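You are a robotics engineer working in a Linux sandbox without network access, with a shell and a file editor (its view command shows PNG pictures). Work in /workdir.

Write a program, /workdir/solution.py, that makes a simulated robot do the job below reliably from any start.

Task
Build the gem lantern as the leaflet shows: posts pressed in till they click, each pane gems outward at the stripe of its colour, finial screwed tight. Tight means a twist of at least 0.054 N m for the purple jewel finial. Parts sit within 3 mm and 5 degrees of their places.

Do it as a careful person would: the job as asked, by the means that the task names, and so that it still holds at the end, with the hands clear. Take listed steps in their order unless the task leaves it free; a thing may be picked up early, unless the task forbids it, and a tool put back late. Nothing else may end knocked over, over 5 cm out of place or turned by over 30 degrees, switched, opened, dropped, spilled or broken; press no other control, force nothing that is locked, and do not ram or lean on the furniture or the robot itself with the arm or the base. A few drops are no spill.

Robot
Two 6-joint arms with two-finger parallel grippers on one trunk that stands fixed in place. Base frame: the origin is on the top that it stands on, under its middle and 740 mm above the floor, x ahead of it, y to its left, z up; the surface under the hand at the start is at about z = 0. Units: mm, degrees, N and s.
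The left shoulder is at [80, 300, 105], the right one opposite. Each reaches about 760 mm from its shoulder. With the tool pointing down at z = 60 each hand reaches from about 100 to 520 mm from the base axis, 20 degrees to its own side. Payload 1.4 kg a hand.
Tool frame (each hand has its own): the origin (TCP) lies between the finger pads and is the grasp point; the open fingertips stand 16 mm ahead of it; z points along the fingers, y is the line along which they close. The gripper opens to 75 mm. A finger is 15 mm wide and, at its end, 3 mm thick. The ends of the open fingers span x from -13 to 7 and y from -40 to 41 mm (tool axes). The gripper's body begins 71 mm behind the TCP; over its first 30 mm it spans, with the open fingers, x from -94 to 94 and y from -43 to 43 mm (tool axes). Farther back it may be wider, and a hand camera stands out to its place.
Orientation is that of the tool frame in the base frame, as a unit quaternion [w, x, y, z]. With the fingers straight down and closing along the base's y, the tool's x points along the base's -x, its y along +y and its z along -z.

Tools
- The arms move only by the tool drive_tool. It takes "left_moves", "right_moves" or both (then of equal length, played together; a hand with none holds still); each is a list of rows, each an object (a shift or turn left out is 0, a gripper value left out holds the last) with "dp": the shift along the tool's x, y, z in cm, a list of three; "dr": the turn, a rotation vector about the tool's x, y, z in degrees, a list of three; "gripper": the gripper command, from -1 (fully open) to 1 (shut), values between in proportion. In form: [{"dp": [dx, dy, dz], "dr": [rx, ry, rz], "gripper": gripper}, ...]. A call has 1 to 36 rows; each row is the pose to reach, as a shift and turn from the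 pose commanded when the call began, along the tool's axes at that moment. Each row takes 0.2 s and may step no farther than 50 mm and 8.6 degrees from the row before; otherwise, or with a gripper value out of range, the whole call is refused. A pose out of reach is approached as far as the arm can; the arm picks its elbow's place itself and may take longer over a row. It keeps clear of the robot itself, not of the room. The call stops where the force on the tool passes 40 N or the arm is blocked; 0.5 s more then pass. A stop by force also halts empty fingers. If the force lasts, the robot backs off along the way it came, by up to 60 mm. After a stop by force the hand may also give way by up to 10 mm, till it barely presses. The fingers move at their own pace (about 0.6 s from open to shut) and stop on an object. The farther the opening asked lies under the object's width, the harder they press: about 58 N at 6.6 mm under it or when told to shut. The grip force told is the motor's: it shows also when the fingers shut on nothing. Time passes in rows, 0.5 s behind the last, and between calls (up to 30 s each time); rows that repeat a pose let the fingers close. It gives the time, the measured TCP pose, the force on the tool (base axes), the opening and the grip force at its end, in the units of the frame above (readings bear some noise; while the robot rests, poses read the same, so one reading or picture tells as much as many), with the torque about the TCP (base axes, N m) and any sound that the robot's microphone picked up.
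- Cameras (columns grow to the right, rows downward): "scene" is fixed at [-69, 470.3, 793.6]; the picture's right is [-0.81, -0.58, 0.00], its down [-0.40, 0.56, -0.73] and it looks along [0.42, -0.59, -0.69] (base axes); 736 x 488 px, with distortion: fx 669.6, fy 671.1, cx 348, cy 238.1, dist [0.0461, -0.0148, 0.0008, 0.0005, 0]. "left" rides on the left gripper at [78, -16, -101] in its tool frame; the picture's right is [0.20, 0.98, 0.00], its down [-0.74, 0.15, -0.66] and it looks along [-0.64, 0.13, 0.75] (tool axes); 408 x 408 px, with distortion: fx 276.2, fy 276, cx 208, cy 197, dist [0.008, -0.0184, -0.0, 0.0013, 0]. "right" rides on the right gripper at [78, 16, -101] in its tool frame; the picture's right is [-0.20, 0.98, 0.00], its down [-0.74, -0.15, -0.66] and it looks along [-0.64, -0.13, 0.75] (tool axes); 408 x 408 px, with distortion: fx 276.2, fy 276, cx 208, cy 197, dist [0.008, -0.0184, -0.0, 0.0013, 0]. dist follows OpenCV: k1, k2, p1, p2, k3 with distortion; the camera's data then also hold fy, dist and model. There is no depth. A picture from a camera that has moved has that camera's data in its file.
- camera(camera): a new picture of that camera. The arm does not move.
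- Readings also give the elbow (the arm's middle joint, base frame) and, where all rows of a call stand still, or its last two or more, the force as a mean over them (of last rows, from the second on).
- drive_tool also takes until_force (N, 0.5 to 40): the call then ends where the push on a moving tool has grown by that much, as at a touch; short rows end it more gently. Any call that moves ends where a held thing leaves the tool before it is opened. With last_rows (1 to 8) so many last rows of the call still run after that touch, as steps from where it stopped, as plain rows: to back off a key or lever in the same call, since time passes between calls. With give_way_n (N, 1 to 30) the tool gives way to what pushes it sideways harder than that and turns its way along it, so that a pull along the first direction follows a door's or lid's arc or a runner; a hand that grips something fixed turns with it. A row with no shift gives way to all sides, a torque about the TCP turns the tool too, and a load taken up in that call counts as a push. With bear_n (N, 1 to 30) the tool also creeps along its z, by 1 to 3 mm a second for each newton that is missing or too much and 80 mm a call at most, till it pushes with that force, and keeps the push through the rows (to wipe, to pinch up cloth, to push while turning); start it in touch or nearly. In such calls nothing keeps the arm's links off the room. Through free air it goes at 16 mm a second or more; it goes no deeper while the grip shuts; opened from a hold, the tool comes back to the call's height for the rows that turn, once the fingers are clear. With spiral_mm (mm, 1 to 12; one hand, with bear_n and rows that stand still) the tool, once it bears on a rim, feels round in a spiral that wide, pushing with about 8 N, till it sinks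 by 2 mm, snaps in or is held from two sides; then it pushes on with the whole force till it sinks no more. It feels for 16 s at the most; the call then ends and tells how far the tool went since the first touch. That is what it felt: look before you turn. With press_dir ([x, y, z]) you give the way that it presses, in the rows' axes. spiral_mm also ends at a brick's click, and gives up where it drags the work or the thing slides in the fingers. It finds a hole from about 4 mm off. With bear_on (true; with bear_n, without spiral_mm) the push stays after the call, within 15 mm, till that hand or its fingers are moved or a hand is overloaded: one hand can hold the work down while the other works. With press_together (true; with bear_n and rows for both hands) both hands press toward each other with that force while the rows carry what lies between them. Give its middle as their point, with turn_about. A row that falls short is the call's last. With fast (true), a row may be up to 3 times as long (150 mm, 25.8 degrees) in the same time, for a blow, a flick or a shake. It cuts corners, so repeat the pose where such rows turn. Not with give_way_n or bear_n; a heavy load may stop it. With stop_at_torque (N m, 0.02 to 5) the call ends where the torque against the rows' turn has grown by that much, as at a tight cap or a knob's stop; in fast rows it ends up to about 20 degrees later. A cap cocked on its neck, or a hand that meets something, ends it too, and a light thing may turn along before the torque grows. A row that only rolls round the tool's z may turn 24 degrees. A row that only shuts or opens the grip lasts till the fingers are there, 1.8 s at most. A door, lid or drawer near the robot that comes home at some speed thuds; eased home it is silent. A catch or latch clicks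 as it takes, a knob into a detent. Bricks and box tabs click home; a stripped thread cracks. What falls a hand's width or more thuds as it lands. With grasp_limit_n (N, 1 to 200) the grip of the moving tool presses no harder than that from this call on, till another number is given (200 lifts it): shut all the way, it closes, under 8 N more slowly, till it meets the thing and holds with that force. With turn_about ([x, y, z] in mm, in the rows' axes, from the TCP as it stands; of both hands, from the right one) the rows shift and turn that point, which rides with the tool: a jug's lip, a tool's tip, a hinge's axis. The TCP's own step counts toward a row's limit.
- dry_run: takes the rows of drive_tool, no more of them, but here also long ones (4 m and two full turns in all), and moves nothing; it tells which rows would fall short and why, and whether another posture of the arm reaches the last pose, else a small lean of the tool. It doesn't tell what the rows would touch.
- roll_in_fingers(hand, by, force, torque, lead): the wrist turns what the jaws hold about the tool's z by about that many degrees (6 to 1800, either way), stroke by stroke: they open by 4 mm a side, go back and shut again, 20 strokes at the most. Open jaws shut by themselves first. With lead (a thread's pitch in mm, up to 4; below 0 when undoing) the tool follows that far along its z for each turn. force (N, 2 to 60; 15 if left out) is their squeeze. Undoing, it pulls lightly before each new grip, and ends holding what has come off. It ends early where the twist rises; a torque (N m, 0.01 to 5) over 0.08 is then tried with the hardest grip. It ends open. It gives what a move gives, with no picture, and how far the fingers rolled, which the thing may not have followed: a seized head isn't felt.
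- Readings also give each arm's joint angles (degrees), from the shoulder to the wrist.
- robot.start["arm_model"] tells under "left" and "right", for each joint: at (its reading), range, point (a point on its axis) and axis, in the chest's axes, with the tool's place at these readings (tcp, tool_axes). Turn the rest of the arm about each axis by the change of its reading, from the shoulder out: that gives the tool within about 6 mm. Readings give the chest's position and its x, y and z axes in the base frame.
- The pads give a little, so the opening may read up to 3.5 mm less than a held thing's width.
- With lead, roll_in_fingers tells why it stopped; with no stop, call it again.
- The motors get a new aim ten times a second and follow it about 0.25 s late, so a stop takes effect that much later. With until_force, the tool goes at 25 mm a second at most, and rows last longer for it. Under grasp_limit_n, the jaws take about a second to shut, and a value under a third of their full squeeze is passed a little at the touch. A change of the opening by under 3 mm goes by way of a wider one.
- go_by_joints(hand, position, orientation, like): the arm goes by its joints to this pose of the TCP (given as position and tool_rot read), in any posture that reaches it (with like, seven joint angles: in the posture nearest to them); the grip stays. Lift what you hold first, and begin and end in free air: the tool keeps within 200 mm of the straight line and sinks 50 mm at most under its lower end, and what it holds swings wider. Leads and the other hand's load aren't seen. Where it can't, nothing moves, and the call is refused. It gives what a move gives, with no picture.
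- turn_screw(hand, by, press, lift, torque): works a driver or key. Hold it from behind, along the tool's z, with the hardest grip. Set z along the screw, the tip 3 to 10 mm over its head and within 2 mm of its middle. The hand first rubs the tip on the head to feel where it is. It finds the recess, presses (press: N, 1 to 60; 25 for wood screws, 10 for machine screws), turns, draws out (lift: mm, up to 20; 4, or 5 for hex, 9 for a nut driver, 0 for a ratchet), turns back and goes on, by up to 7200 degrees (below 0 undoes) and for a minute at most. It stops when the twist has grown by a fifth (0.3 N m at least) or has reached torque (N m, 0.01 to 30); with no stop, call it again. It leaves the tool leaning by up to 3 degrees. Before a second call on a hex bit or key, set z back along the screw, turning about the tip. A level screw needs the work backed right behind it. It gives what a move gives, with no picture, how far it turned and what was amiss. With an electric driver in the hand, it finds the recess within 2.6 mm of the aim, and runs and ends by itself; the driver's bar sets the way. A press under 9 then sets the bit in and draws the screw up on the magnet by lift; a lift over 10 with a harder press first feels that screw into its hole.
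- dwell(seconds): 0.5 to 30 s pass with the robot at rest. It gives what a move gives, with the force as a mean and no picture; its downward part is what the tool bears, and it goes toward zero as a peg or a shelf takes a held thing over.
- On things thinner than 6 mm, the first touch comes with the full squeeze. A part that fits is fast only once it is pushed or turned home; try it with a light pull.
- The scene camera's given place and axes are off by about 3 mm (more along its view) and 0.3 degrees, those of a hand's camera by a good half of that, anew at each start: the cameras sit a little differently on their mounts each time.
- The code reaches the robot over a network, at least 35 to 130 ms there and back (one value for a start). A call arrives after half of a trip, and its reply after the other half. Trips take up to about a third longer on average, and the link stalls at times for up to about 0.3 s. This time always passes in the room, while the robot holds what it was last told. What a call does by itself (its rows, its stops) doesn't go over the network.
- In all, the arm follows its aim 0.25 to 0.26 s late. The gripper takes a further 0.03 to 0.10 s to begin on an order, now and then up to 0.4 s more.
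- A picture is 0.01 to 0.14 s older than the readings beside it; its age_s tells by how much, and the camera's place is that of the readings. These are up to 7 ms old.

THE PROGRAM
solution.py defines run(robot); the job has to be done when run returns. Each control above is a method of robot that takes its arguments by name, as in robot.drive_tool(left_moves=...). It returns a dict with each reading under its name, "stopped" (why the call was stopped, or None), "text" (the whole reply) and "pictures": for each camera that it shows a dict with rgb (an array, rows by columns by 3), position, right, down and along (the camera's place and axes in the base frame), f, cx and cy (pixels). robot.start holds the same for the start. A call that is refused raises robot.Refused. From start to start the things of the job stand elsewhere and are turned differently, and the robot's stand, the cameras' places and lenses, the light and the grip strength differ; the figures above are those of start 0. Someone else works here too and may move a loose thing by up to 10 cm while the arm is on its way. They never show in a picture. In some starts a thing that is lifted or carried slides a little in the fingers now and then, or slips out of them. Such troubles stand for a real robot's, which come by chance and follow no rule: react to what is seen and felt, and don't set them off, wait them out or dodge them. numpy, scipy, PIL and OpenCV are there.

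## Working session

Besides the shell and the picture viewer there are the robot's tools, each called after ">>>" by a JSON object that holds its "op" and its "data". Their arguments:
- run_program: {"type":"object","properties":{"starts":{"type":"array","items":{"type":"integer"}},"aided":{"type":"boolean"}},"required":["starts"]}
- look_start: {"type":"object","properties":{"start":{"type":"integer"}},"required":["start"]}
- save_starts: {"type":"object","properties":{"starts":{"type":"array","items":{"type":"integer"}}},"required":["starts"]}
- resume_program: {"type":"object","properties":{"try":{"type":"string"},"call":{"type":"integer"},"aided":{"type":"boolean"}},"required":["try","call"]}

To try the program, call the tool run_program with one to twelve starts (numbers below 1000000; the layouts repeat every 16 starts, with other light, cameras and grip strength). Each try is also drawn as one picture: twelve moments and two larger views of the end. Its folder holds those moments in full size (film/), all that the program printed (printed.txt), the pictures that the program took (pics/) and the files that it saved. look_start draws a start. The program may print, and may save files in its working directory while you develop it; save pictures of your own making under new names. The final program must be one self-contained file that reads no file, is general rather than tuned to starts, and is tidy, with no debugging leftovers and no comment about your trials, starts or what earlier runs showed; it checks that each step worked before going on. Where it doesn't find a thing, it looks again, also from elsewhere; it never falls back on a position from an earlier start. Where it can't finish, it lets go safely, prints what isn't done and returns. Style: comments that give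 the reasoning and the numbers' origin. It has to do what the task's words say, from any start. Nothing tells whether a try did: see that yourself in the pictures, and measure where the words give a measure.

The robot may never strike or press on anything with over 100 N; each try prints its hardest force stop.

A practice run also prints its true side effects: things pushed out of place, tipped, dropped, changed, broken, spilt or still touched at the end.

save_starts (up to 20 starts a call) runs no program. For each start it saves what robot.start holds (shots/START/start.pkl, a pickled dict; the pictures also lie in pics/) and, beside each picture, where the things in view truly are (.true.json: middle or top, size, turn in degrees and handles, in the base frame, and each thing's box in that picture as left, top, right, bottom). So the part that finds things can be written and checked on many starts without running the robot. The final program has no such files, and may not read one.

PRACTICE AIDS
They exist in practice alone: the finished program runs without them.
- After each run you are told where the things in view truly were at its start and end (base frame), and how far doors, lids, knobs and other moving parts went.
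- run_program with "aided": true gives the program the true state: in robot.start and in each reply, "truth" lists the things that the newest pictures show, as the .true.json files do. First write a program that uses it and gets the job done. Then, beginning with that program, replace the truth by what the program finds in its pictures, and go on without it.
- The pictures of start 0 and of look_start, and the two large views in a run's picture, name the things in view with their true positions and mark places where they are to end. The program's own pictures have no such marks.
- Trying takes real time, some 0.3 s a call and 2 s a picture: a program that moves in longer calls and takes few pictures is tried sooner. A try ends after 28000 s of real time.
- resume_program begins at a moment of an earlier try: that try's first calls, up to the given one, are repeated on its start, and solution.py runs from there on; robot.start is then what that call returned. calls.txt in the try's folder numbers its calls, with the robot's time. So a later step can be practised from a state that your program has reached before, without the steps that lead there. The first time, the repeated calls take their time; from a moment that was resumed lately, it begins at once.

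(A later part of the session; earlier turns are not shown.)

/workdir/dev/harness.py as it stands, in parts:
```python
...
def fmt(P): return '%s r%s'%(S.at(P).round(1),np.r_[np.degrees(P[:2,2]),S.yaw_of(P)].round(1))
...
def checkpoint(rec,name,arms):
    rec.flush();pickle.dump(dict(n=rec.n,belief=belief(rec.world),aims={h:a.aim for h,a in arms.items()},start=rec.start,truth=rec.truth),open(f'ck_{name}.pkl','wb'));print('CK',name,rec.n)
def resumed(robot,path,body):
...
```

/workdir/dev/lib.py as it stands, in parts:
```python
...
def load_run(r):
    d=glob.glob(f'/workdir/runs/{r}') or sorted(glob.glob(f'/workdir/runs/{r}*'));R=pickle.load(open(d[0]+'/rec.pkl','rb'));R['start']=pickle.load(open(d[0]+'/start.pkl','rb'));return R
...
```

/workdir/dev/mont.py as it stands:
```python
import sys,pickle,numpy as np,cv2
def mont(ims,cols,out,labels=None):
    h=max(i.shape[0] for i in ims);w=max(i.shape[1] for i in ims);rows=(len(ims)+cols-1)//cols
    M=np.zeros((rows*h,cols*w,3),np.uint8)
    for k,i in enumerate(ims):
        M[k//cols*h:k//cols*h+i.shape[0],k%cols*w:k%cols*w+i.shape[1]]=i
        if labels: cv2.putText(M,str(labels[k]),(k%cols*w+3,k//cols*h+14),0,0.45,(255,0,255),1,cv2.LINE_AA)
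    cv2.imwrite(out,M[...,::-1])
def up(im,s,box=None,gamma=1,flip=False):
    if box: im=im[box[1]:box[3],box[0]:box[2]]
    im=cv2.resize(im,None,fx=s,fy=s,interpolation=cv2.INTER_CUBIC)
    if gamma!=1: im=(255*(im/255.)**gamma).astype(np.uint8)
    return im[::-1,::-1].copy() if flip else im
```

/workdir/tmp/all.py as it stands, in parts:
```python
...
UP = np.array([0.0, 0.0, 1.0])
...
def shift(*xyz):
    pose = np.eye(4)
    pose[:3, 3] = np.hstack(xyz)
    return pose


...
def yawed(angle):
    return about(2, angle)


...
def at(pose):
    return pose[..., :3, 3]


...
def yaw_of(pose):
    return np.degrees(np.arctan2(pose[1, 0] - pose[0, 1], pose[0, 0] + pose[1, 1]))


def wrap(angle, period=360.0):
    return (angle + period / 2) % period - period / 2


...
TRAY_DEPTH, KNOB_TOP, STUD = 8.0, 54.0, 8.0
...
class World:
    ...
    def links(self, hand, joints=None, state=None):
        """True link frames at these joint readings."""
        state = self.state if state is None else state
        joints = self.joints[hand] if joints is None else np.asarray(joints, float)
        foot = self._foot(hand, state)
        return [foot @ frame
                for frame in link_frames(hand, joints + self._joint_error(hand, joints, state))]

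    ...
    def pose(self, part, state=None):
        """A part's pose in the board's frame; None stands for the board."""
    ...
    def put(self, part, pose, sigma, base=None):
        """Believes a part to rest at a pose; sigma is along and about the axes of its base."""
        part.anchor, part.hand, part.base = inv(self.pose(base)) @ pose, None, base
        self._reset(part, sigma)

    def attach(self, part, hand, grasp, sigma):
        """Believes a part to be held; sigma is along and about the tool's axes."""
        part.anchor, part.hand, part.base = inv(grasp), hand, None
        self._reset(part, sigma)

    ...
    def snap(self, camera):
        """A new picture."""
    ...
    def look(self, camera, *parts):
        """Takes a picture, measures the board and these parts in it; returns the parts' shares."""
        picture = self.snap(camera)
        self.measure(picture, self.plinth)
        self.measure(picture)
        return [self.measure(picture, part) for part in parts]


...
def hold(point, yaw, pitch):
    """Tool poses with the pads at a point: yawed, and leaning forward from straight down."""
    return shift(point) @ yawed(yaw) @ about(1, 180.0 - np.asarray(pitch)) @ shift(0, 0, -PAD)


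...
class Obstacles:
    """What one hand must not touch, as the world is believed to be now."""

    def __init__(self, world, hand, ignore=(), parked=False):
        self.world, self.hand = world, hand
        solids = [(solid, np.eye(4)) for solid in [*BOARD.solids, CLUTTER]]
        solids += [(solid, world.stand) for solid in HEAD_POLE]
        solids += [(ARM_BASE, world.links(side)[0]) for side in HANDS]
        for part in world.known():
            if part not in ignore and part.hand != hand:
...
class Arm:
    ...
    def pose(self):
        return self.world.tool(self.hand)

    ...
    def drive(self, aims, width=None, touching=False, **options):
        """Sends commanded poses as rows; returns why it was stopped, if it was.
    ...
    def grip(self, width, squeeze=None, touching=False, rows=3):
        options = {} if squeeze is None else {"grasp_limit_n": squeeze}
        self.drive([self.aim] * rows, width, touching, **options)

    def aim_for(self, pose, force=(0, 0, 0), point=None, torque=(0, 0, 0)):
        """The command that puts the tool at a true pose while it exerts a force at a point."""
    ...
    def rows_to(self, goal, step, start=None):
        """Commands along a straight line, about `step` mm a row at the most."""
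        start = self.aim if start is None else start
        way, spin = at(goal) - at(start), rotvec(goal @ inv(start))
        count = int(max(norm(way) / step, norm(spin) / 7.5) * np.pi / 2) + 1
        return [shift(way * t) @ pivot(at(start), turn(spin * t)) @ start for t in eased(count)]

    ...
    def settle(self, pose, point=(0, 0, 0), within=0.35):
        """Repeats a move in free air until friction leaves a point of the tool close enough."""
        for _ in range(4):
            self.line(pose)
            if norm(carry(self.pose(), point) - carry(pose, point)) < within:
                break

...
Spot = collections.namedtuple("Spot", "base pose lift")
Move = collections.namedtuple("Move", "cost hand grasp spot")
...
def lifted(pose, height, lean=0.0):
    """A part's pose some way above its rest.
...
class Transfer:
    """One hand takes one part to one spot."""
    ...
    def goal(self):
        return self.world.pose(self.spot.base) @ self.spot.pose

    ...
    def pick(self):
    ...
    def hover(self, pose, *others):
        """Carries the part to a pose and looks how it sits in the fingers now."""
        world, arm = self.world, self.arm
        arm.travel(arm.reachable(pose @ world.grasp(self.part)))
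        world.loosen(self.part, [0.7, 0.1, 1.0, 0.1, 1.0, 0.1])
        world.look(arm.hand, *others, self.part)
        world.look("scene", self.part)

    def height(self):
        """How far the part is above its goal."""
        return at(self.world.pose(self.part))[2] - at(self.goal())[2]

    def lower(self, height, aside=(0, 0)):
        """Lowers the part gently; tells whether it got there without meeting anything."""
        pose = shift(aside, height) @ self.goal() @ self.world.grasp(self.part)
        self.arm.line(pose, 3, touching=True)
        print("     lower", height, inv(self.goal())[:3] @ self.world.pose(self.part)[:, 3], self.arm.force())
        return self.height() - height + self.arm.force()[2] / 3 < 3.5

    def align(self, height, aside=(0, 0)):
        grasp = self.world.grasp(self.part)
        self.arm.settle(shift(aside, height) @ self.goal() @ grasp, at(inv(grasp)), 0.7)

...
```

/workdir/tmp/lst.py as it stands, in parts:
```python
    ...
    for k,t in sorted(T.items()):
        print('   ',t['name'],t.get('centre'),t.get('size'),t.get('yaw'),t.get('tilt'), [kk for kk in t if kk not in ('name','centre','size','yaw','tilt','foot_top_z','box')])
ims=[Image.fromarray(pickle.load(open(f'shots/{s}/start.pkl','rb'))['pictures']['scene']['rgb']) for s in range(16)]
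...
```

View /workdir/tmp/a.png

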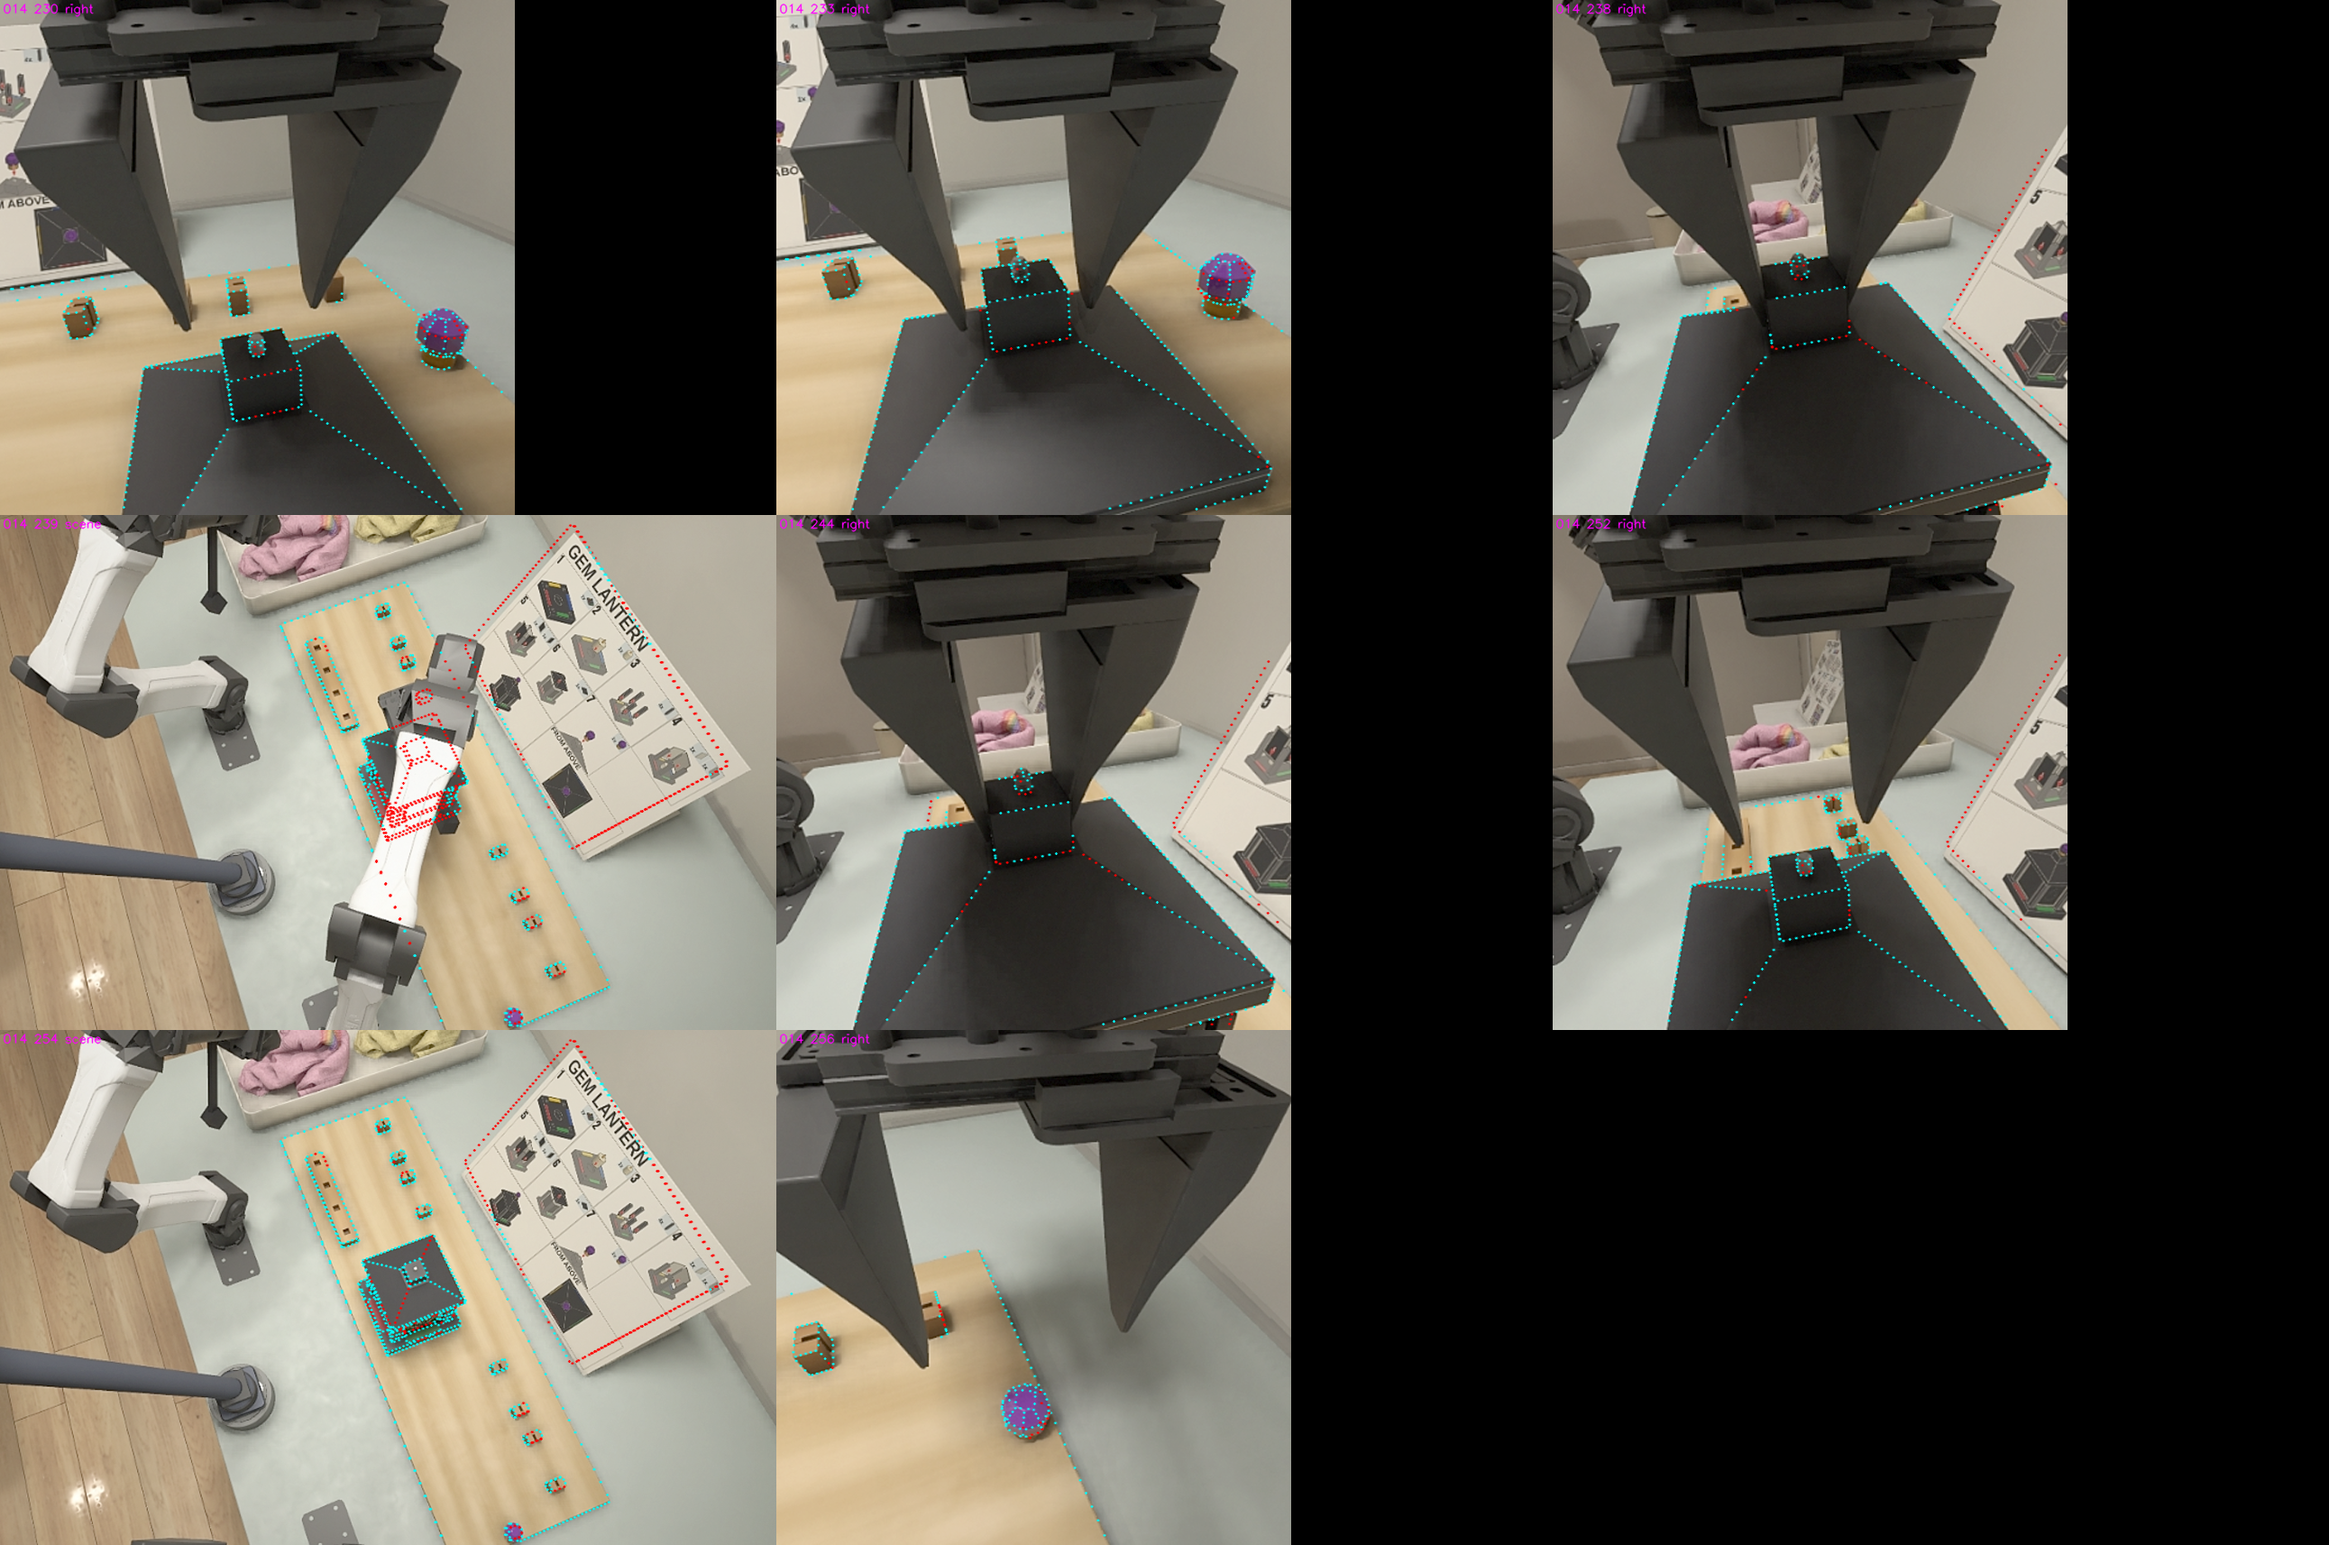

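```bash
cd /workdir; cat > solution.py <<'E'
import sys; sys.path.insert(0,'/workdir/dev')
from harness import *
from sol import *
def body(rec,B):
    w=B.world;R=B.arms['right'];f=w.finial
    toward=-at(w.links('right')[0]);hd=np.degrees(np.arctan2(toward[1],toward[0]))
    def tr():
        w.snap('right');t=rec.truth['purple jewel finial'];r=rec.truth['black lantern roof']
        print('   TRUE',{k:v for k,v in t.items() if k not in('name','box','size')},r['centre'],r['yaw'],r['tilt'],'believed',fmt(w.pose(f)))
    def tq(): print('      torque',w.reply['right_ft_torque'],[k for k in w.reply if 'torque' in k])
    yaw=np.round(wrap(0-yaw_of(w.pose(f)))/45)*45
    grasp=hold([0,0,20],yaw,30)
    spot=Spot(w.roof,shift(0,0,KNOB_TOP)@yawed(hd+45-yaw-yaw_of(w.pose(w.roof))),20)
    T=Transfer(w,R,f,Move(0,'right',grasp,spot));T.pick()
    for a in (-90,-45,0): T.hover(lifted(T.goal()@yawed(a),STUD+12),w.roof)
    T.align(STUD+3);w.look('right',w.roof,f);tr();T.align(STUD+2.5)
    checkpoint(rec,'over',B.arms)
    for h in (7,5,3,1):
        ok=T.lower(h);tr()
        if not ok: break
    for k in range(5):
        g=w.grasp(f);h=T.height()
        for third in range(3):
            aims=[R.aim_for(lifted(T.goal()@yawed(-30*third-7.5*i),h)@g,-2*UP,at(T.goal())) for i in range(1,5)]
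            st=R.drive(R.rows_to(aims[0],6)+aims[1:]+aims[-1:]*2,touching=True,stop_at_torque=0.12);tq()
            if st: break
        tr()
        if st: break
        P=w.pose(f);R.grip(42);w.put(f,P,[1,1,1,.5,.5,5],w.roof);w.look('right',w.roof,f);tr()
        R.drive([R.aim_for(lifted(T.goal()@yawed(a),T.height())@grasp) for a in list(np.arange(-90,1,7.5))+[0,0]])
        w.look('right',w.roof,f);R.settle(lifted(T.goal(),T.height())@grasp,within=.7)
        R.grip(0,12,touching=True,rows=6);w.attach(f,'right',grasp,[.5]*6);tq()
    R.grip(42);checkpoint(rec,'five',B.arms)
def run(robot): resumed(robot,'014*/ck_roof.pkl',body)
E
```

```text
(no output)
```

>>> {"op": "resume_program", "data": {"try": "014_start5", "call": 257, "aided": true}}

```text
start 5: the program ran to its end; ended at 566 s after 96 calls; force stops 0; side effects: none; picture: runs/015_start5/film.png
truly, at the start (base frame, mm): battery candle middle [300.0, -109.0, 38.0], turned 178.0 degrees; blue gem pane middle [403.0, 355.0, 58.0], turned -90.0 degrees; yellow gem pane middle [403.0, 235.0, 58.0], turned -90.0 degrees; green gem pane middle [403.0, -145.0, 58.0], turned -90.0 degrees; red gem pane middle [403.0, -265.0, 58.0], turned -90.0 degrees; black lantern roof middle [277.0, -227.0, 40.0], turned 93.0 degrees; grooved corner post middle [260.0, 360.0, 70.0], turned -90.0 degrees; grooved corner post middle [260.0, 310.0, 70.0], turned -90.0 degrees; grooved corner post middle [260.0, 260.0, 70.0], turned -90.0 degrees; grooved corner post middle [260.0, 210.0, 70.0], turned -90.0 degrees; purple jewel finial middle [314.0, -338.0, 25.0], turned -116.0 degrees; lantern project board middle [345.0, 45.0, 16.0], turned -90.0 degrees; black lantern plinth middle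 [310.0, 45.0, 21.0], turned -90.0 degrees; white washing basket middle [415.0, 590.0, 30.0], turned -90.0 degrees; pink t-shirt middle [314.0, 585.0, 36.0], its own corners (two of the hem, then the upper outer ends) [[307.0, 649.0, 5.0], [294.0, 617.0, 6.0], [333.0, 507.0, 5.0], [282.0, 663.0, 6.0]], the middle of its top edge [346.0, 644.0, 37.0], 20% lying open; gem lantern leaflet middle [614.0, 45.0, 133.0], turned -86.0 degrees
truly, at the end (base frame, mm): black lantern roof middle [310.0, 45.0, 156.0], turned 180.0 degrees; grooved corner post middle [265.0, 90.0, 77.0], turned -180.0 degrees; grooved corner post middle [265.0, 0.0, 77.0], turned 180.0 degrees; purple jewel finial middle [310.0, 45.0, 200.0], turned -102.0 degrees; black lantern plinth middle [310.0, 45.0, 21.0], turned -90.0 degrees; lantern project board middle [345.0, 45.0, 16.0], turned -90.0 degrees; gem lantern leaflet middle [614.0, 45.0, 133.0], turned -86.0 degrees; pink t-shirt middle [314.0, 585.0, 36.0], its own corners (two of the hem, then the upper outer ends) [[307.0, 649.0, 5.0], [294.0, 617.0, 6.0], [333.0, 507.0, 5.0], [282.0, 663.0, 6.0]], the middle of its top edge [346.0, 644.0, 37.0], 20% lying open; white washing basket middle [415.0, 590.0, 30.0], turned -90.0 degrees
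calls 353 real 191 cpu 2
```

```bash
cd /workdir; grep -v -e PIC -e board -e plinth runs/015_start5/out.txt | sed 's/sd\[.*//; s/foot_top_z/z/' | cut -c1-200
```

```text
258 R pick>travel>follow 10  t442 [ 310.9 -342.    72.2] F [ 1.4  0.4 -0.3] w 42.2 g0  
       finial 0.95 [   4.8 -383.5    9. ] r[  0.1  -0.  -94.3] 
260 R pick>line 3  t443 [ 311.4 -341.    73.5] F [ 0.1 -0.1 -1.1] w 42.2 g0  
261 R pick>line 7  t445 [ 311.2 -341.1   44. ] F [-0.2 -0.2  0.8] w 42.2 g0  
       finial 0.89 [   4.8 -383.6    9.1] r[  0.1  -0.  -94.5] 
263 R pick>settle>line 3  t446 [ 309.8 -340.1   41.8] F [ 0.9 -0.1  0.5] w 42.2 g0  
264 R pick>settle>line 3  t448 [ 309.9 -340.3   41.6] F [-0.8  0.2  0.5] w 42.2 g0  
265 R pick>settle>line 3  t449 [ 311.2 -341.1   42. ] F [-1.2  0.5 -0.5] w 42.2 g0  
266 R pick>grip 6 {'grasp_limit_n': 20} t452 [ 312.2 -341.2   42.4] F [-0.3  0.  -0. ] w 24.8 g16  
267 R pick>bring 10  t454 [ 313.5 -341.5   67.2] F [-0.2  0.1 -0.9] w 24.8 g16  
268 R hover>travel>follow 22  t459 [302.6  58.1 233.8] F [-1.  -1.9 -2.1] w 24.7 g16  
       roof 0.85 [  0.2   0.3 125.6] r[   0.1    0.  -179.8] 
       finial 0.84 [ -3.    2.5 199.1] r[  2.1   0.3 -79.4] 
271 R hover>travel>follow 12  t463 [304.6  52.9 236. ] F [-0.4 -0.2 -0.6] w 24.7 g16  
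       roof 0.88 [  0.3   0.3 125.5] r[   0.1    0.  -179.8] 
       finial 0.84 [ -0.7  -0.  199.9] r[ -0.    0.3 -34.4] 
274 R hover>travel>follow 12  t467 [307.8  51.9 234.6] F [-0.7 -0.4 -1. ] w 24.7 g17  
       roof 0.93 [  0.3   0.3 125.5] r[   0.1    0.  -179.9] 
       finial 0.79 [  1.8   0.7 200.7] r[-0.1 -0.2 10.7] 
277 R align>settle>line 3  t468 [307.6  52.7 224.2] F [1.  1.2 0.1] w 24.7 g16  
278 R align>settle>line 3  t469 [306.   52.8 223.3] F [1.6 1.2 1. ] w 24.7 g16  
279 R align>settle>line 3  t470 [307.3  53.  225.6] F [-1.8 -1.6 -1.8] w 24.7 g16  
280 R align>settle>line 3  t472 [305.6  52.2 224.5] F [1.4 1.4 0.7] w 24.7 g16  
       roof 0.97 [  0.3   0.3 125.6] r[   0.1    0.1 -179.9] 
       finial 0.77 [  0.5  -0.  190. ] r[-0.   0.3 10.8] 
   TRUE {'centre': [310.0, 47.0, 205.0], 'yaw': -11.0, 'tilt': 2, 'z': [189.0, 221.0]} [310.0, 46.0, 156.0] 180.0 0 believed [  0.5  -0.1 189.8] r[ 0.   0.4 10.8]
283 R align>settle>line 3  t473 [305.5  53.9 225.2] F [ 0.4  0.2 -0.1] w 24.7 g17  
284 R align>settle>line 3  t474 [306.4  52.3 223.3] F [ 0.1  0.3 -0.5] w 24.7 g16  
285 R align>settle>line 3  t476 [306.6  53.5 224. ] F [ 0.3  0.4 -0.1] w 24.7 g16  
CK over 285
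286 R lower>line 4  t477 [305.3  53.5 222.2] F [1.9 2.4 3.9] w 24.7 g16  
     lower 7 [-0.9  0.8  8.4] [1.9 2.4 3.9]
   TRUE {'centre': [309.0, 48.0, 203.0], 'yaw': -11.0, 'tilt': 3, 'z': [187.0, 220.0]} [310.0, 46.0, 156.0] 180.0 0 believed [  0.1   2.  187.9] r[-0.1 -0.3 10.6]
288 R lower>line 4  t478 [306.   53.2 221.2] F [-1.  -1.3  3.8] w 24.7 g17  
     lower 5 [-0.2  0.5  7.4] [-1.  -1.3  3.8]
   TRUE {'centre': [309.0, 49.0, 203.0], 'yaw': -11.0, 'tilt': 3, 'z': [187.0, 220.0]} [310.0, 46.0, 156.0] 180.0 0 believed [  0.6   1.8 186.9] r[-0.1 -0.3 10.6]
290 R  7 {'stop_at_torque': 0.12} t480 [304.3  52.7 221.4] F [-0.2 -0.3  0.6] w 24.8 g16  
      torque [0.1, -0.04, -0.01] ['left_ft_torque', 'right_ft_torque']
291 R  7 {'stop_at_torque': 0.12} t482 [302.8  54.1 221.6] F [-0.4 -2.3 -1.4] w 24.8 g16  
      torque [0.07, 0.04, 0.04] ['left_ft_torque', 'right_ft_torque']
292 R  7 {'stop_at_torque': 0.12} t484 [302.9  55.9 220.6] F [-1.  -3.2 -2.5] w 24.8 g16  
      torque [0.07, -0.01, 0.03] ['left_ft_torque', 'right_ft_torque']
   TRUE {'centre': [310.0, 45.0, 201.0], 'yaw': -101.0, 'tilt': 0, 'z': [185.0, 217.0]} [310.0, 45.0, 156.0] 180.0 0 believed [ -1.7   0.1 185.7] r[  0.4   0.1 -79.3]
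294 R grip 3  t486 [302.9  55.6 220.1] F [-0.8 -2.6 -1.7] w 41.7 g0  
       roof 0.82 [  0.2   0.1 125.5] r[   0.1    0.  -179.9] 
       finial 0.83 [ -1.7  -0.2 186. ] r[  1.6   0.  -80.8] 
   TRUE {'centre': [310.0, 45.0, 201.0], 'yaw': -101.0, 'tilt': 0, 'z': [185.0, 217.0]} [310.0, 45.0, 156.0] 180.0 0 believed [ -1.7  -0.2 186. ] r[  1.6   0.  -80.8]
297 R  15  t490 [305.6  49.5 220.6] F [-1.5 -1.7 -1.7] w 41.7 g0  
       roof 0.90 [  0.2   0.1 125.5] r[   0.1    0.1 -179.9] 
       finial 0.86 [ -0.3  -0.2 185.6] r[  1.3   0.3 -80.2] 
299 R settle>line 3  t491 [307.5  49.6 219.8] F [-2.2 -1.5 -1.9] w 41.7 g0  
300 R settle>line 3  t492 [307.   49.7 219.4] F [0.8 0.6 0.7] w 41.7 g0  
301 R grip 6 {'grasp_limit_n': 12} t495 [306.7  49.5 218.6] F [-0.6 -0.8  0.2] w 24.9 g14  
      torque [0.03, 0.0, 0.02] ['left_ft_torque', 'right_ft_torque']
302 R  7 {'stop_at_torque': 0.12} t497 [303.3  51.2 219.2] F [1.6 0.3 3.9] w 24.9 g15  
      torque [0.1, 0.15, -0.01] ['left_ft_torque', 'right_ft_torque']
303 R  7 {'stop_at_torque': 0.12} t499 [302.   52.9 219.8] F [-0.6 -1.4  0.3] w 25.0 g15  
      torque [0.07, -0.06, -0.01] ['left_ft_torque', 'right_ft_torque']
304 R  7 {'stop_at_torque': 0.12} t501 [301.3  55.6 218.9] F [-0.5 -3.1  0.2] w 25.0 g15  
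      torque [0.06, 0.03, 0.05] ['left_ft_torque', 'right_ft_torque']
   TRUE {'centre': [309.0, 45.0, 201.0], 'yaw': 168.0, 'tilt': 0, 'z': [185.0, 217.0]} [310.0, 45.0, 156.0] 180.0 0 believed [ -0.4  -0.1 183.9] r[ -0.3   0.  -79.5]
306 R grip 3  t502 [300.7  54.2 217.7] F [-0.2 -1.  -0.5] w 42.0 g0  
       roof 0.84 [  0.1   0.1 125.6] r[   0.1    0.1 -179.9] 
       finial 0.83 [ -0.3   0.2 185.5] r[  0.8  -0.5 -80.6] 
   TRUE {'centre': [310.0, 45.0, 201.0], 'yaw': 168.0, 'tilt': 0, 'z': [185.0, 217.0]} [310.0, 45.0, 156.0] 180.0 0 believed [ -0.3   0.2 185.5] r[  0.8  -0.5 -80.6]
309 R  15  t506 [306.1  49.5 219.7] F [-2.3 -1.6 -1.8] w 42.0 g0  
       roof 0.94 [  0.1   0.  125.6] r[   0.1    0.1 -180. ] 
       finial 0.82 [ -0.1   0.2 185.5] r[  0.8  -0.4 -79.9] 
311 R settle>line 3  t507 [307.2  50.4 218.4] F [-1.5 -1.8 -1.8] w 42.0 g0  
312 R settle>line 3  t508 [307.5  49.7 219.6] F [-1.  -0.4 -0.9] w 42.0 g0  
313 R settle>line 3  t510 [306.3  49.7 219.7] F [0.5 0.6 0.2] w 42.0 g0  
314 R grip 6 {'grasp_limit_n': 12} t512 [306.5  49.5 220.2] F [ 0.1  0.1 -0. ] w 25.0 g13  
      torque [0.0, 0.0, -0.02] ['left_ft_torque', 'right_ft_torque']
315 R  7 {'stop_at_torque': 0.12} t514 [303.7  50.8 221.7] F [2.  2.3 3.4] w 25.0 g14  
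      torque [-0.07, 0.0, 0.0] ['left_ft_torque', 'right_ft_torque']
316 R  7 {'stop_at_torque': 0.12} t516 [302.1  53.1 221.7] F [-0.5 -1.8 -0.5] w 25.0 g14  
      torque [0.08, -0.03, 0.0] ['left_ft_torque', 'right_ft_torque']
317 R  7 {'stop_at_torque': 0.12} t518 [302.5  55.4 220.9] F [-0.3 -2.6 -0. ] w 25.0 g13  
      torque [0.06, -0.05, 0.04] ['left_ft_torque', 'right_ft_torque']
   TRUE {'centre': [310.0, 45.0, 201.0], 'yaw': 78.0, 'tilt': 0, 'z': [185.0, 217.0]} [310.0, 45.0, 156.0] 180.0 0 believed [  0.4  -0.1 186. ] r[  0.2  -0.1 -79.7]
319 R grip 3  t520 [301.1  54.5 221. ] F [-0.7 -2.  -1.4] w 42.1 g0  
       roof 0.85 [  0.    0.  125.5] r[   0.1    0.1 -180. ] 
       finial 0.79 [ -1.6  -0.1 185.3] r[  1.4  -0.  -81.1] 
   TRUE {'centre': [310.0, 45.0, 201.0], 'yaw': 78.0, 'tilt': 0, 'z': [185.0, 217.0]} [310.0, 45.0, 156.0] 180.0 0 believed [ -1.6  -0.1 185.3] r[  1.4  -0.  -81.1]
322 R  15  t524 [305.6  49.4 218.7] F [-0.6  0.3 -0.4] w 42.1 g0  
       roof 0.90 [  0.   -0.  125.5] r[   0.1    0.1 -180. ] 
       finial 0.88 [ -0.6  -0.1 184.9] r[  1.4   0.2 -79.9] 
324 R settle>line 3  t525 [308.   49.7 219.2] F [-2.2 -2.4 -2.1] w 42.1 g0  
325 R settle>line 3  t526 [306.   48.7 217.7] F [2.2 2.4 2. ] w 42.1 g0  
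326 R settle>line 3  t527 [306.5  51.1 221. ] F [-1.5 -2.1 -1.8] w 42.1 g0  
327 R settle>line 3  t528 [306.9  49.8 219.4] F [-1.8 -1.5 -1.2] w 42.1 g0  
328 R grip 6 {'grasp_limit_n': 12} t532 [306.7  49.4 219. ] F [0.1 0.6 0.7] w 25.0 g14  
      torque [-0.02, 0.01, -0.02] ['left_ft_torque', 'right_ft_torque']
329 R  7 {'stop_at_torque': 0.12} t533 [304.1  51.2 219.9] F [1.3 2.6 3.3] w 25.0 g14  
      torque [0.05, -0.03, 0.07] ['left_ft_torque', 'right_ft_torque']
330 R  7 {'stop_at_torque': 0.12} t535 [302.7  53.6 220.3] F [-0.7 -2.2 -0. ] w 25.0 g15  
      torque [0.11, -0.09, 0.03] ['left_ft_torque', 'right_ft_torque']
331 R  7 {'stop_at_torque': 0.12} t537 [302.2  55.  219.2] F [-0.1 -2.1  0.1] w 25.0 g14  
      torque [0.04, -0.02, 0.01] ['left_ft_torque', 'right_ft_torque']
   TRUE {'centre': [309.0, 45.0, 200.0], 'yaw': -12.0, 'tilt': 0, 'z': [184.0, 216.0]} [309.0, 45.0, 156.0] 180.0 0 believed [  0.3  -0.1 184.2] r[  0.2  -0.2 -79.5]
333 R grip 3  t539 [300.   53.2 217.8] F [-0.3 -1.6 -1.1] w 42.2 g0  
       roof 0.85 [ -0.   -0.  125.5] r[   0.1    0.1 -180. ] 
       finial 0.87 [ -1.1   0.2 185. ] r[  1.3  -0.6 -79.7] 
   TRUE {'centre': [309.0, 45.0, 200.0], 'yaw': -12.0, 'tilt': 0, 'z': [184.0, 216.0]} [309.0, 45.0, 156.0] 180.0 0 believed [ -1.1   0.2 185. ] r[  1.3  -0.6 -79.7]
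336 R  15  t542 [306.2  49.4 218.1] F [-0.2  0.2  0.1] w 42.2 g0  
       roof 0.90 [ -0.   -0.  125.5] r[  0.1   0.2 180. ] 
       finial 0.88 [ -0.6   0.2 184.8] r[  1.3  -0.4 -79.1] 
338 R settle>line 3  t544 [307.3  49.  220.1] F [-2.3 -1.8 -1.9] w 42.2 g0  
339 R settle>line 3  t545 [306.8  49.6 219.7] F [-1.7 -1.7 -1.5] w 42.2 g0  
340 R grip 6 {'grasp_limit_n': 12} t548 [306.9  49.8 219.7] F [-0.1 -0.1  0.2] w 25.1 g14  
      torque [0.0, 0.04, -0.01] ['left_ft_torque', 'right_ft_torque']
341 R  7 {'stop_at_torque': 0.12} t550 [304.   51.5 220.8] F [2.2 2.8 3.9] w 25.1 g15  
      torque [-0.11, 0.04, 0.05] ['left_ft_torque', 'right_ft_torque']
342 R  7 {'stop_at_torque': 0.12} t552 [302.8  53.  221. ] F [-0.2 -1.1  0. ] w 25.1 g14  
      torque [0.06, -0.07, 0.04] ['left_ft_torque', 'right_ft_torque']
343 R  7 {'stop_at_torque': 0.12} t554 [302.5  55.4 219.8] F [-0.4 -2.5 -0.1] w 25.1 g14  
      torque [0.06, -0.02, 0.02] ['left_ft_torque', 'right_ft_torque']
   TRUE {'centre': [309.0, 45.0, 200.0], 'yaw': -102.0, 'tilt': 0, 'z': [184.0, 216.0]} [309.0, 45.0, 156.0] 180.0 0 believed [  0.4   0.4 184.7] r[  0.1  -0.1 -79.9]
345 R grip 3  t555 [301.1  53.8 217.9] F [0.8 1.6 1. ] w 41.7 g0  
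       roof 0.84 [ -0.1  -0.  125.5] r[  0.1   0.2 180. ] 
       finial 0.84 [ -1.3   0.1 184.8] r[  1.2  -0.4 -80.7] 
   TRUE {'centre': [309.0, 45.0, 200.0], 'yaw': -102.0, 'tilt': 0, 'z': [184.0, 216.0]} [309.0, 45.0, 156.0] 180.0 0 believed [ -1.3   0.1 184.8] r[  1.2  -0.4 -80.7]
348 R  15  t559 [304.6  49.2 220.7] F [-2.6 -1.6 -1.9] w 41.7 g0  
       roof 0.91 [ -0.1  -0.  125.5] r[  0.1   0.2 180. ] 
       finial 0.84 [ -0.7   0.1 184.6] r[  1.2  -0.3 -80.3] 
350 R settle>line 3  t560 [307.   49.  218.7] F [0.3 0.9 1. ] w 41.7 g0  
351 R settle>line 3  t561 [307.   49.7 219.1] F [-0.8 -1.1 -1.1] w 41.7 g0  
352 R grip 6 {'grasp_limit_n': 12} t564 [307.1  49.1 218. ] F [1.4 1.5 2. ] w 25.2 g15  
      torque [-0.08, 0.09, -0.05] ['left_ft_torque', 'right_ft_torque']
353 R grip 3  t566 [306.6  50.6 219.5] F [-0.8 -1.1 -1.1] w 41.9 g0  
CK five 353
```

```bash
cd /workdir/dev; python - <<'E'
from lib import *
R=load_run('015')
for n,name,kw,r in R['log'][:40]:
    t=[t for t in r.get('truth') or [] if 'finial' in t.get('name','')]
    print(n,name,list(r.get('pictures',{})),t and {k:v for k,v in t[0].items() if k not in('name','box')})
E
python show.py 015 262 269 281 289 293 318 s=5 c=3 p=finial r=50 g=.55
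```

```text
258 drive_tool [] {'centre': [314.0, -338.0, 25.0], 'size': [26.0, 26.0, 32.0], 'yaw': -116.0, 'tilt': 0, 'foot_top_z': [9.0, 41.0]}
259 camera ['right'] {'centre': [314.0, -338.0, 25.0], 'size': [26.0, 26.0, 32.0], 'yaw': -116.0, 'tilt': 0, 'foot_top_z': [9.0, 41.0]}
260 drive_tool [] {'centre': [314.0, -338.0, 25.0], 'size': [26.0, 26.0, 32.0], 'yaw': -116.0, 'tilt': 0, 'foot_top_z': [9.0, 41.0]}
261 drive_tool [] {'centre': [314.0, -338.0, 25.0], 'size': [26.0, 26.0, 32.0], 'yaw': -116.0, 'tilt': 0, 'foot_top_z': [9.0, 41.0]}
262 camera ['right'] {'centre': [314.0, -338.0, 25.0], 'size': [26.0, 26.0, 32.0], 'yaw': -116.0, 'tilt': 0, 'foot_top_z': [9.0, 41.0]}
263 drive_tool [] {'centre': [314.0, -338.0, 25.0], 'size': [26.0, 26.0, 32.0], 'yaw': -116.0, 'tilt': 0, 'foot_top_z': [9.0, 41.0]}
264 drive_tool [] {'centre': [314.0, -338.0, 25.0], 'size': [26.0, 26.0, 32.0], 'yaw': -116.0, 'tilt': 0, 'foot_top_z': [9.0, 41.0]}
265 drive_tool [] {'centre': [314.0, -338.0, 25.0], 'size': [26.0, 26.0, 32.0], 'yaw': -116.0, 'tilt': 0, 'foot_top_z': [9.0, 41.0]}
266 drive_tool [] {'centre': [314.0, -338.0, 25.0], 'size': [26.0, 26.0, 32.0], 'yaw': -116.0, 'tilt': 0, 'foot_top_z': [9.0, 41.0]}
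267 drive_tool [] {'centre': [315.0, -339.0, 50.0], 'size': [26.0, 26.0, 32.0], 'yaw': -116.0, 'tilt': 0, 'foot_top_z': [34.0, 66.0]}
268 drive_tool [] {'centre': [308.0, 48.0, 214.0], 'size': [26.0, 26.0, 32.0], 'yaw': -101.0, 'tilt': 0, 'foot_top_z': [198.0, 231.0]}
269 camera ['right'] {'centre': [308.0, 48.0, 214.0], 'size': [26.0, 26.0, 32.0], 'yaw': -101.0, 'tilt': 0, 'foot_top_z': [198.0, 231.0]}
270 camera ['scene'] {'centre': [308.0, 48.0, 214.0], 'size': [26.0, 26.0, 32.0], 'yaw': -101.0, 'tilt': 0, 'foot_top_z': [198.0, 231.0]}
271 drive_tool [] {'centre': [309.0, 46.0, 215.0], 'size': [26.0, 26.0, 32.0], 'yaw': -56.0, 'tilt': 2, 'foot_top_z': [199.0, 232.0]}
272 camera ['right'] {'centre': [309.0, 46.0, 215.0], 'size': [26.0, 26.0, 32.0], 'yaw': -56.0, 'tilt': 2, 'foot_top_z': [199.0, 232.0]}
273 camera ['scene'] {'centre': [309.0, 46.0, 215.0], 'size': [26.0, 26.0, 32.0], 'yaw': -56.0, 'tilt': 2, 'foot_top_z': [199.0, 232.0]}
274 drive_tool [] {'centre': [311.0, 47.0, 216.0], 'size': [26.0, 26.0, 32.0], 'yaw': -11.0, 'tilt': 2, 'foot_top_z': [199.0, 232.0]}
275 camera ['right'] {'centre': [311.0, 47.0, 216.0], 'size': [26.0, 26.0, 32.0], 'yaw': -11.0, 'tilt': 2, 'foot_top_z': [199.0, 233.0]}
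276 camera ['scene'] {'centre': [311.0, 47.0, 216.0], 'size': [26.0, 26.0, 32.0], 'yaw': -11.0, 'tilt': 2, 'foot_top_z': [199.0, 232.0]}
277 drive_tool [] {'centre': [310.0, 48.0, 205.0], 'size': [26.0, 26.0, 32.0], 'yaw': -11.0, 'tilt': 2, 'foot_top_z': [189.0, 222.0]}
278 drive_tool [] {'centre': [310.0, 47.0, 204.0], 'size': [26.0, 26.0, 32.0], 'yaw': -12.0, 'tilt': 2, 'foot_top_z': [188.0, 221.0]}
279 drive_tool [] {'centre': [311.0, 48.0, 207.0], 'size': [26.0, 26.0, 32.0], 'yaw': -11.0, 'tilt': 2, 'foot_top_z': [190.0, 223.0]}
280 drive_tool [] {'centre': [310.0, 47.0, 205.0], 'size': [26.0, 26.0, 32.0], 'yaw': -11.0, 'tilt': 2, 'foot_top_z': [189.0, 222.0]}
281 camera ['right'] {'centre': [310.0, 47.0, 205.0], 'size': [26.0, 26.0, 32.0], 'yaw': -11.0, 'tilt': 2, 'foot_top_z': [189.0, 222.0]}
282 camera ['right'] {'centre': [310.0, 47.0, 205.0], 'size': [26.0, 26.0, 32.0], 'yaw': -11.0, 'tilt': 2, 'foot_top_z': [189.0, 221.0]}
283 drive_tool [] {'centre': [310.0, 48.0, 206.0], 'size': [26.0, 26.0, 32.0], 'yaw': -12.0, 'tilt': 2, 'foot_top_z': [190.0, 223.0]}
284 drive_tool [] {'centre': [310.0, 48.0, 205.0], 'size': [26.0, 26.0, 32.0], 'yaw': -12.0, 'tilt': 2, 'foot_top_z': [188.0, 221.0]}
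285 drive_tool [] {'centre': [310.0, 49.0, 205.0], 'size': [26.0, 26.0, 32.0], 'yaw': -11.0, 'tilt': 2, 'foot_top_z': [189.0, 222.0]}
286 drive_tool [] {'centre': [309.0, 48.0, 203.0], 'size': [26.0, 26.0, 32.0], 'yaw': -11.0, 'tilt': 3, 'foot_top_z': [187.0, 220.0]}
287 camera ['right'] {'centre': [309.0, 48.0, 203.0], 'size': [26.0, 26.0, 32.0], 'yaw': -11.0, 'tilt': 3, 'foot_top_z': [187.0, 220.0]}
288 drive_tool [] {'centre': [309.0, 49.0, 203.0], 'size': [26.0, 26.0, 32.0], 'yaw': -11.0, 'tilt': 3, 'foot_top_z': [187.0, 220.0]}
289 camera ['right'] {'centre': [309.0, 49.0, 203.0], 'size': [26.0, 26.0, 32.0], 'yaw': -11.0, 'tilt': 3, 'foot_top_z': [187.0, 220.0]}
290 drive_tool [] {'centre': [310.0, 45.0, 201.0], 'size': [26.0, 26.0, 32.0], 'yaw': -41.0, 'tilt': 0, 'foot_top_z': [185.0, 217.0]}
291 drive_tool [] {'centre': [310.0, 46.0, 201.0], 'size': [26.0, 26.0, 32.0], 'yaw': -71.0, 'tilt': 0, 'foot_top_z': [185.0, 217.0]}
292 drive_tool [] {'centre': [310.0, 45.0, 201.0], 'size': [26.0, 26.0, 32.0], 'yaw': -101.0, 'tilt': 0, 'foot_top_z': [185.0, 217.0]}
293 camera ['right'] {'centre': [310.0, 45.0, 201.0], 'size': [26.0, 26.0, 32.0], 'yaw': -101.0, 'tilt': 0, 'foot_top_z': [185.0, 217.0]}
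294 drive_tool [] {'centre': [310.0, 45.0, 201.0], 'size': [26.0, 26.0, 32.0], 'yaw': -101.0, 'tilt': 0, 'foot_top_z': [185.0, 217.0]}
295 camera ['right'] {'centre': [310.0, 45.0, 201.0], 'size': [26.0, 26.0, 32.0], 'yaw': -101.0, 'tilt': 0, 'foot_top_z': [185.0, 217.0]}
296 camera ['right'] {'centre': [310.0, 45.0, 201.0], 'size': [26.0, 26.0, 32.0], 'yaw': -101.0, 'tilt': 0, 'foot_top_z': [185.0, 217.0]}
297 drive_tool [] {'centre': [310.0, 45.0, 201.0], 'size': [26.0, 26.0, 32.0], 'yaw': -101.0, 'tilt': 0, 'foot_top_z': [185.0, 217.0]}
```

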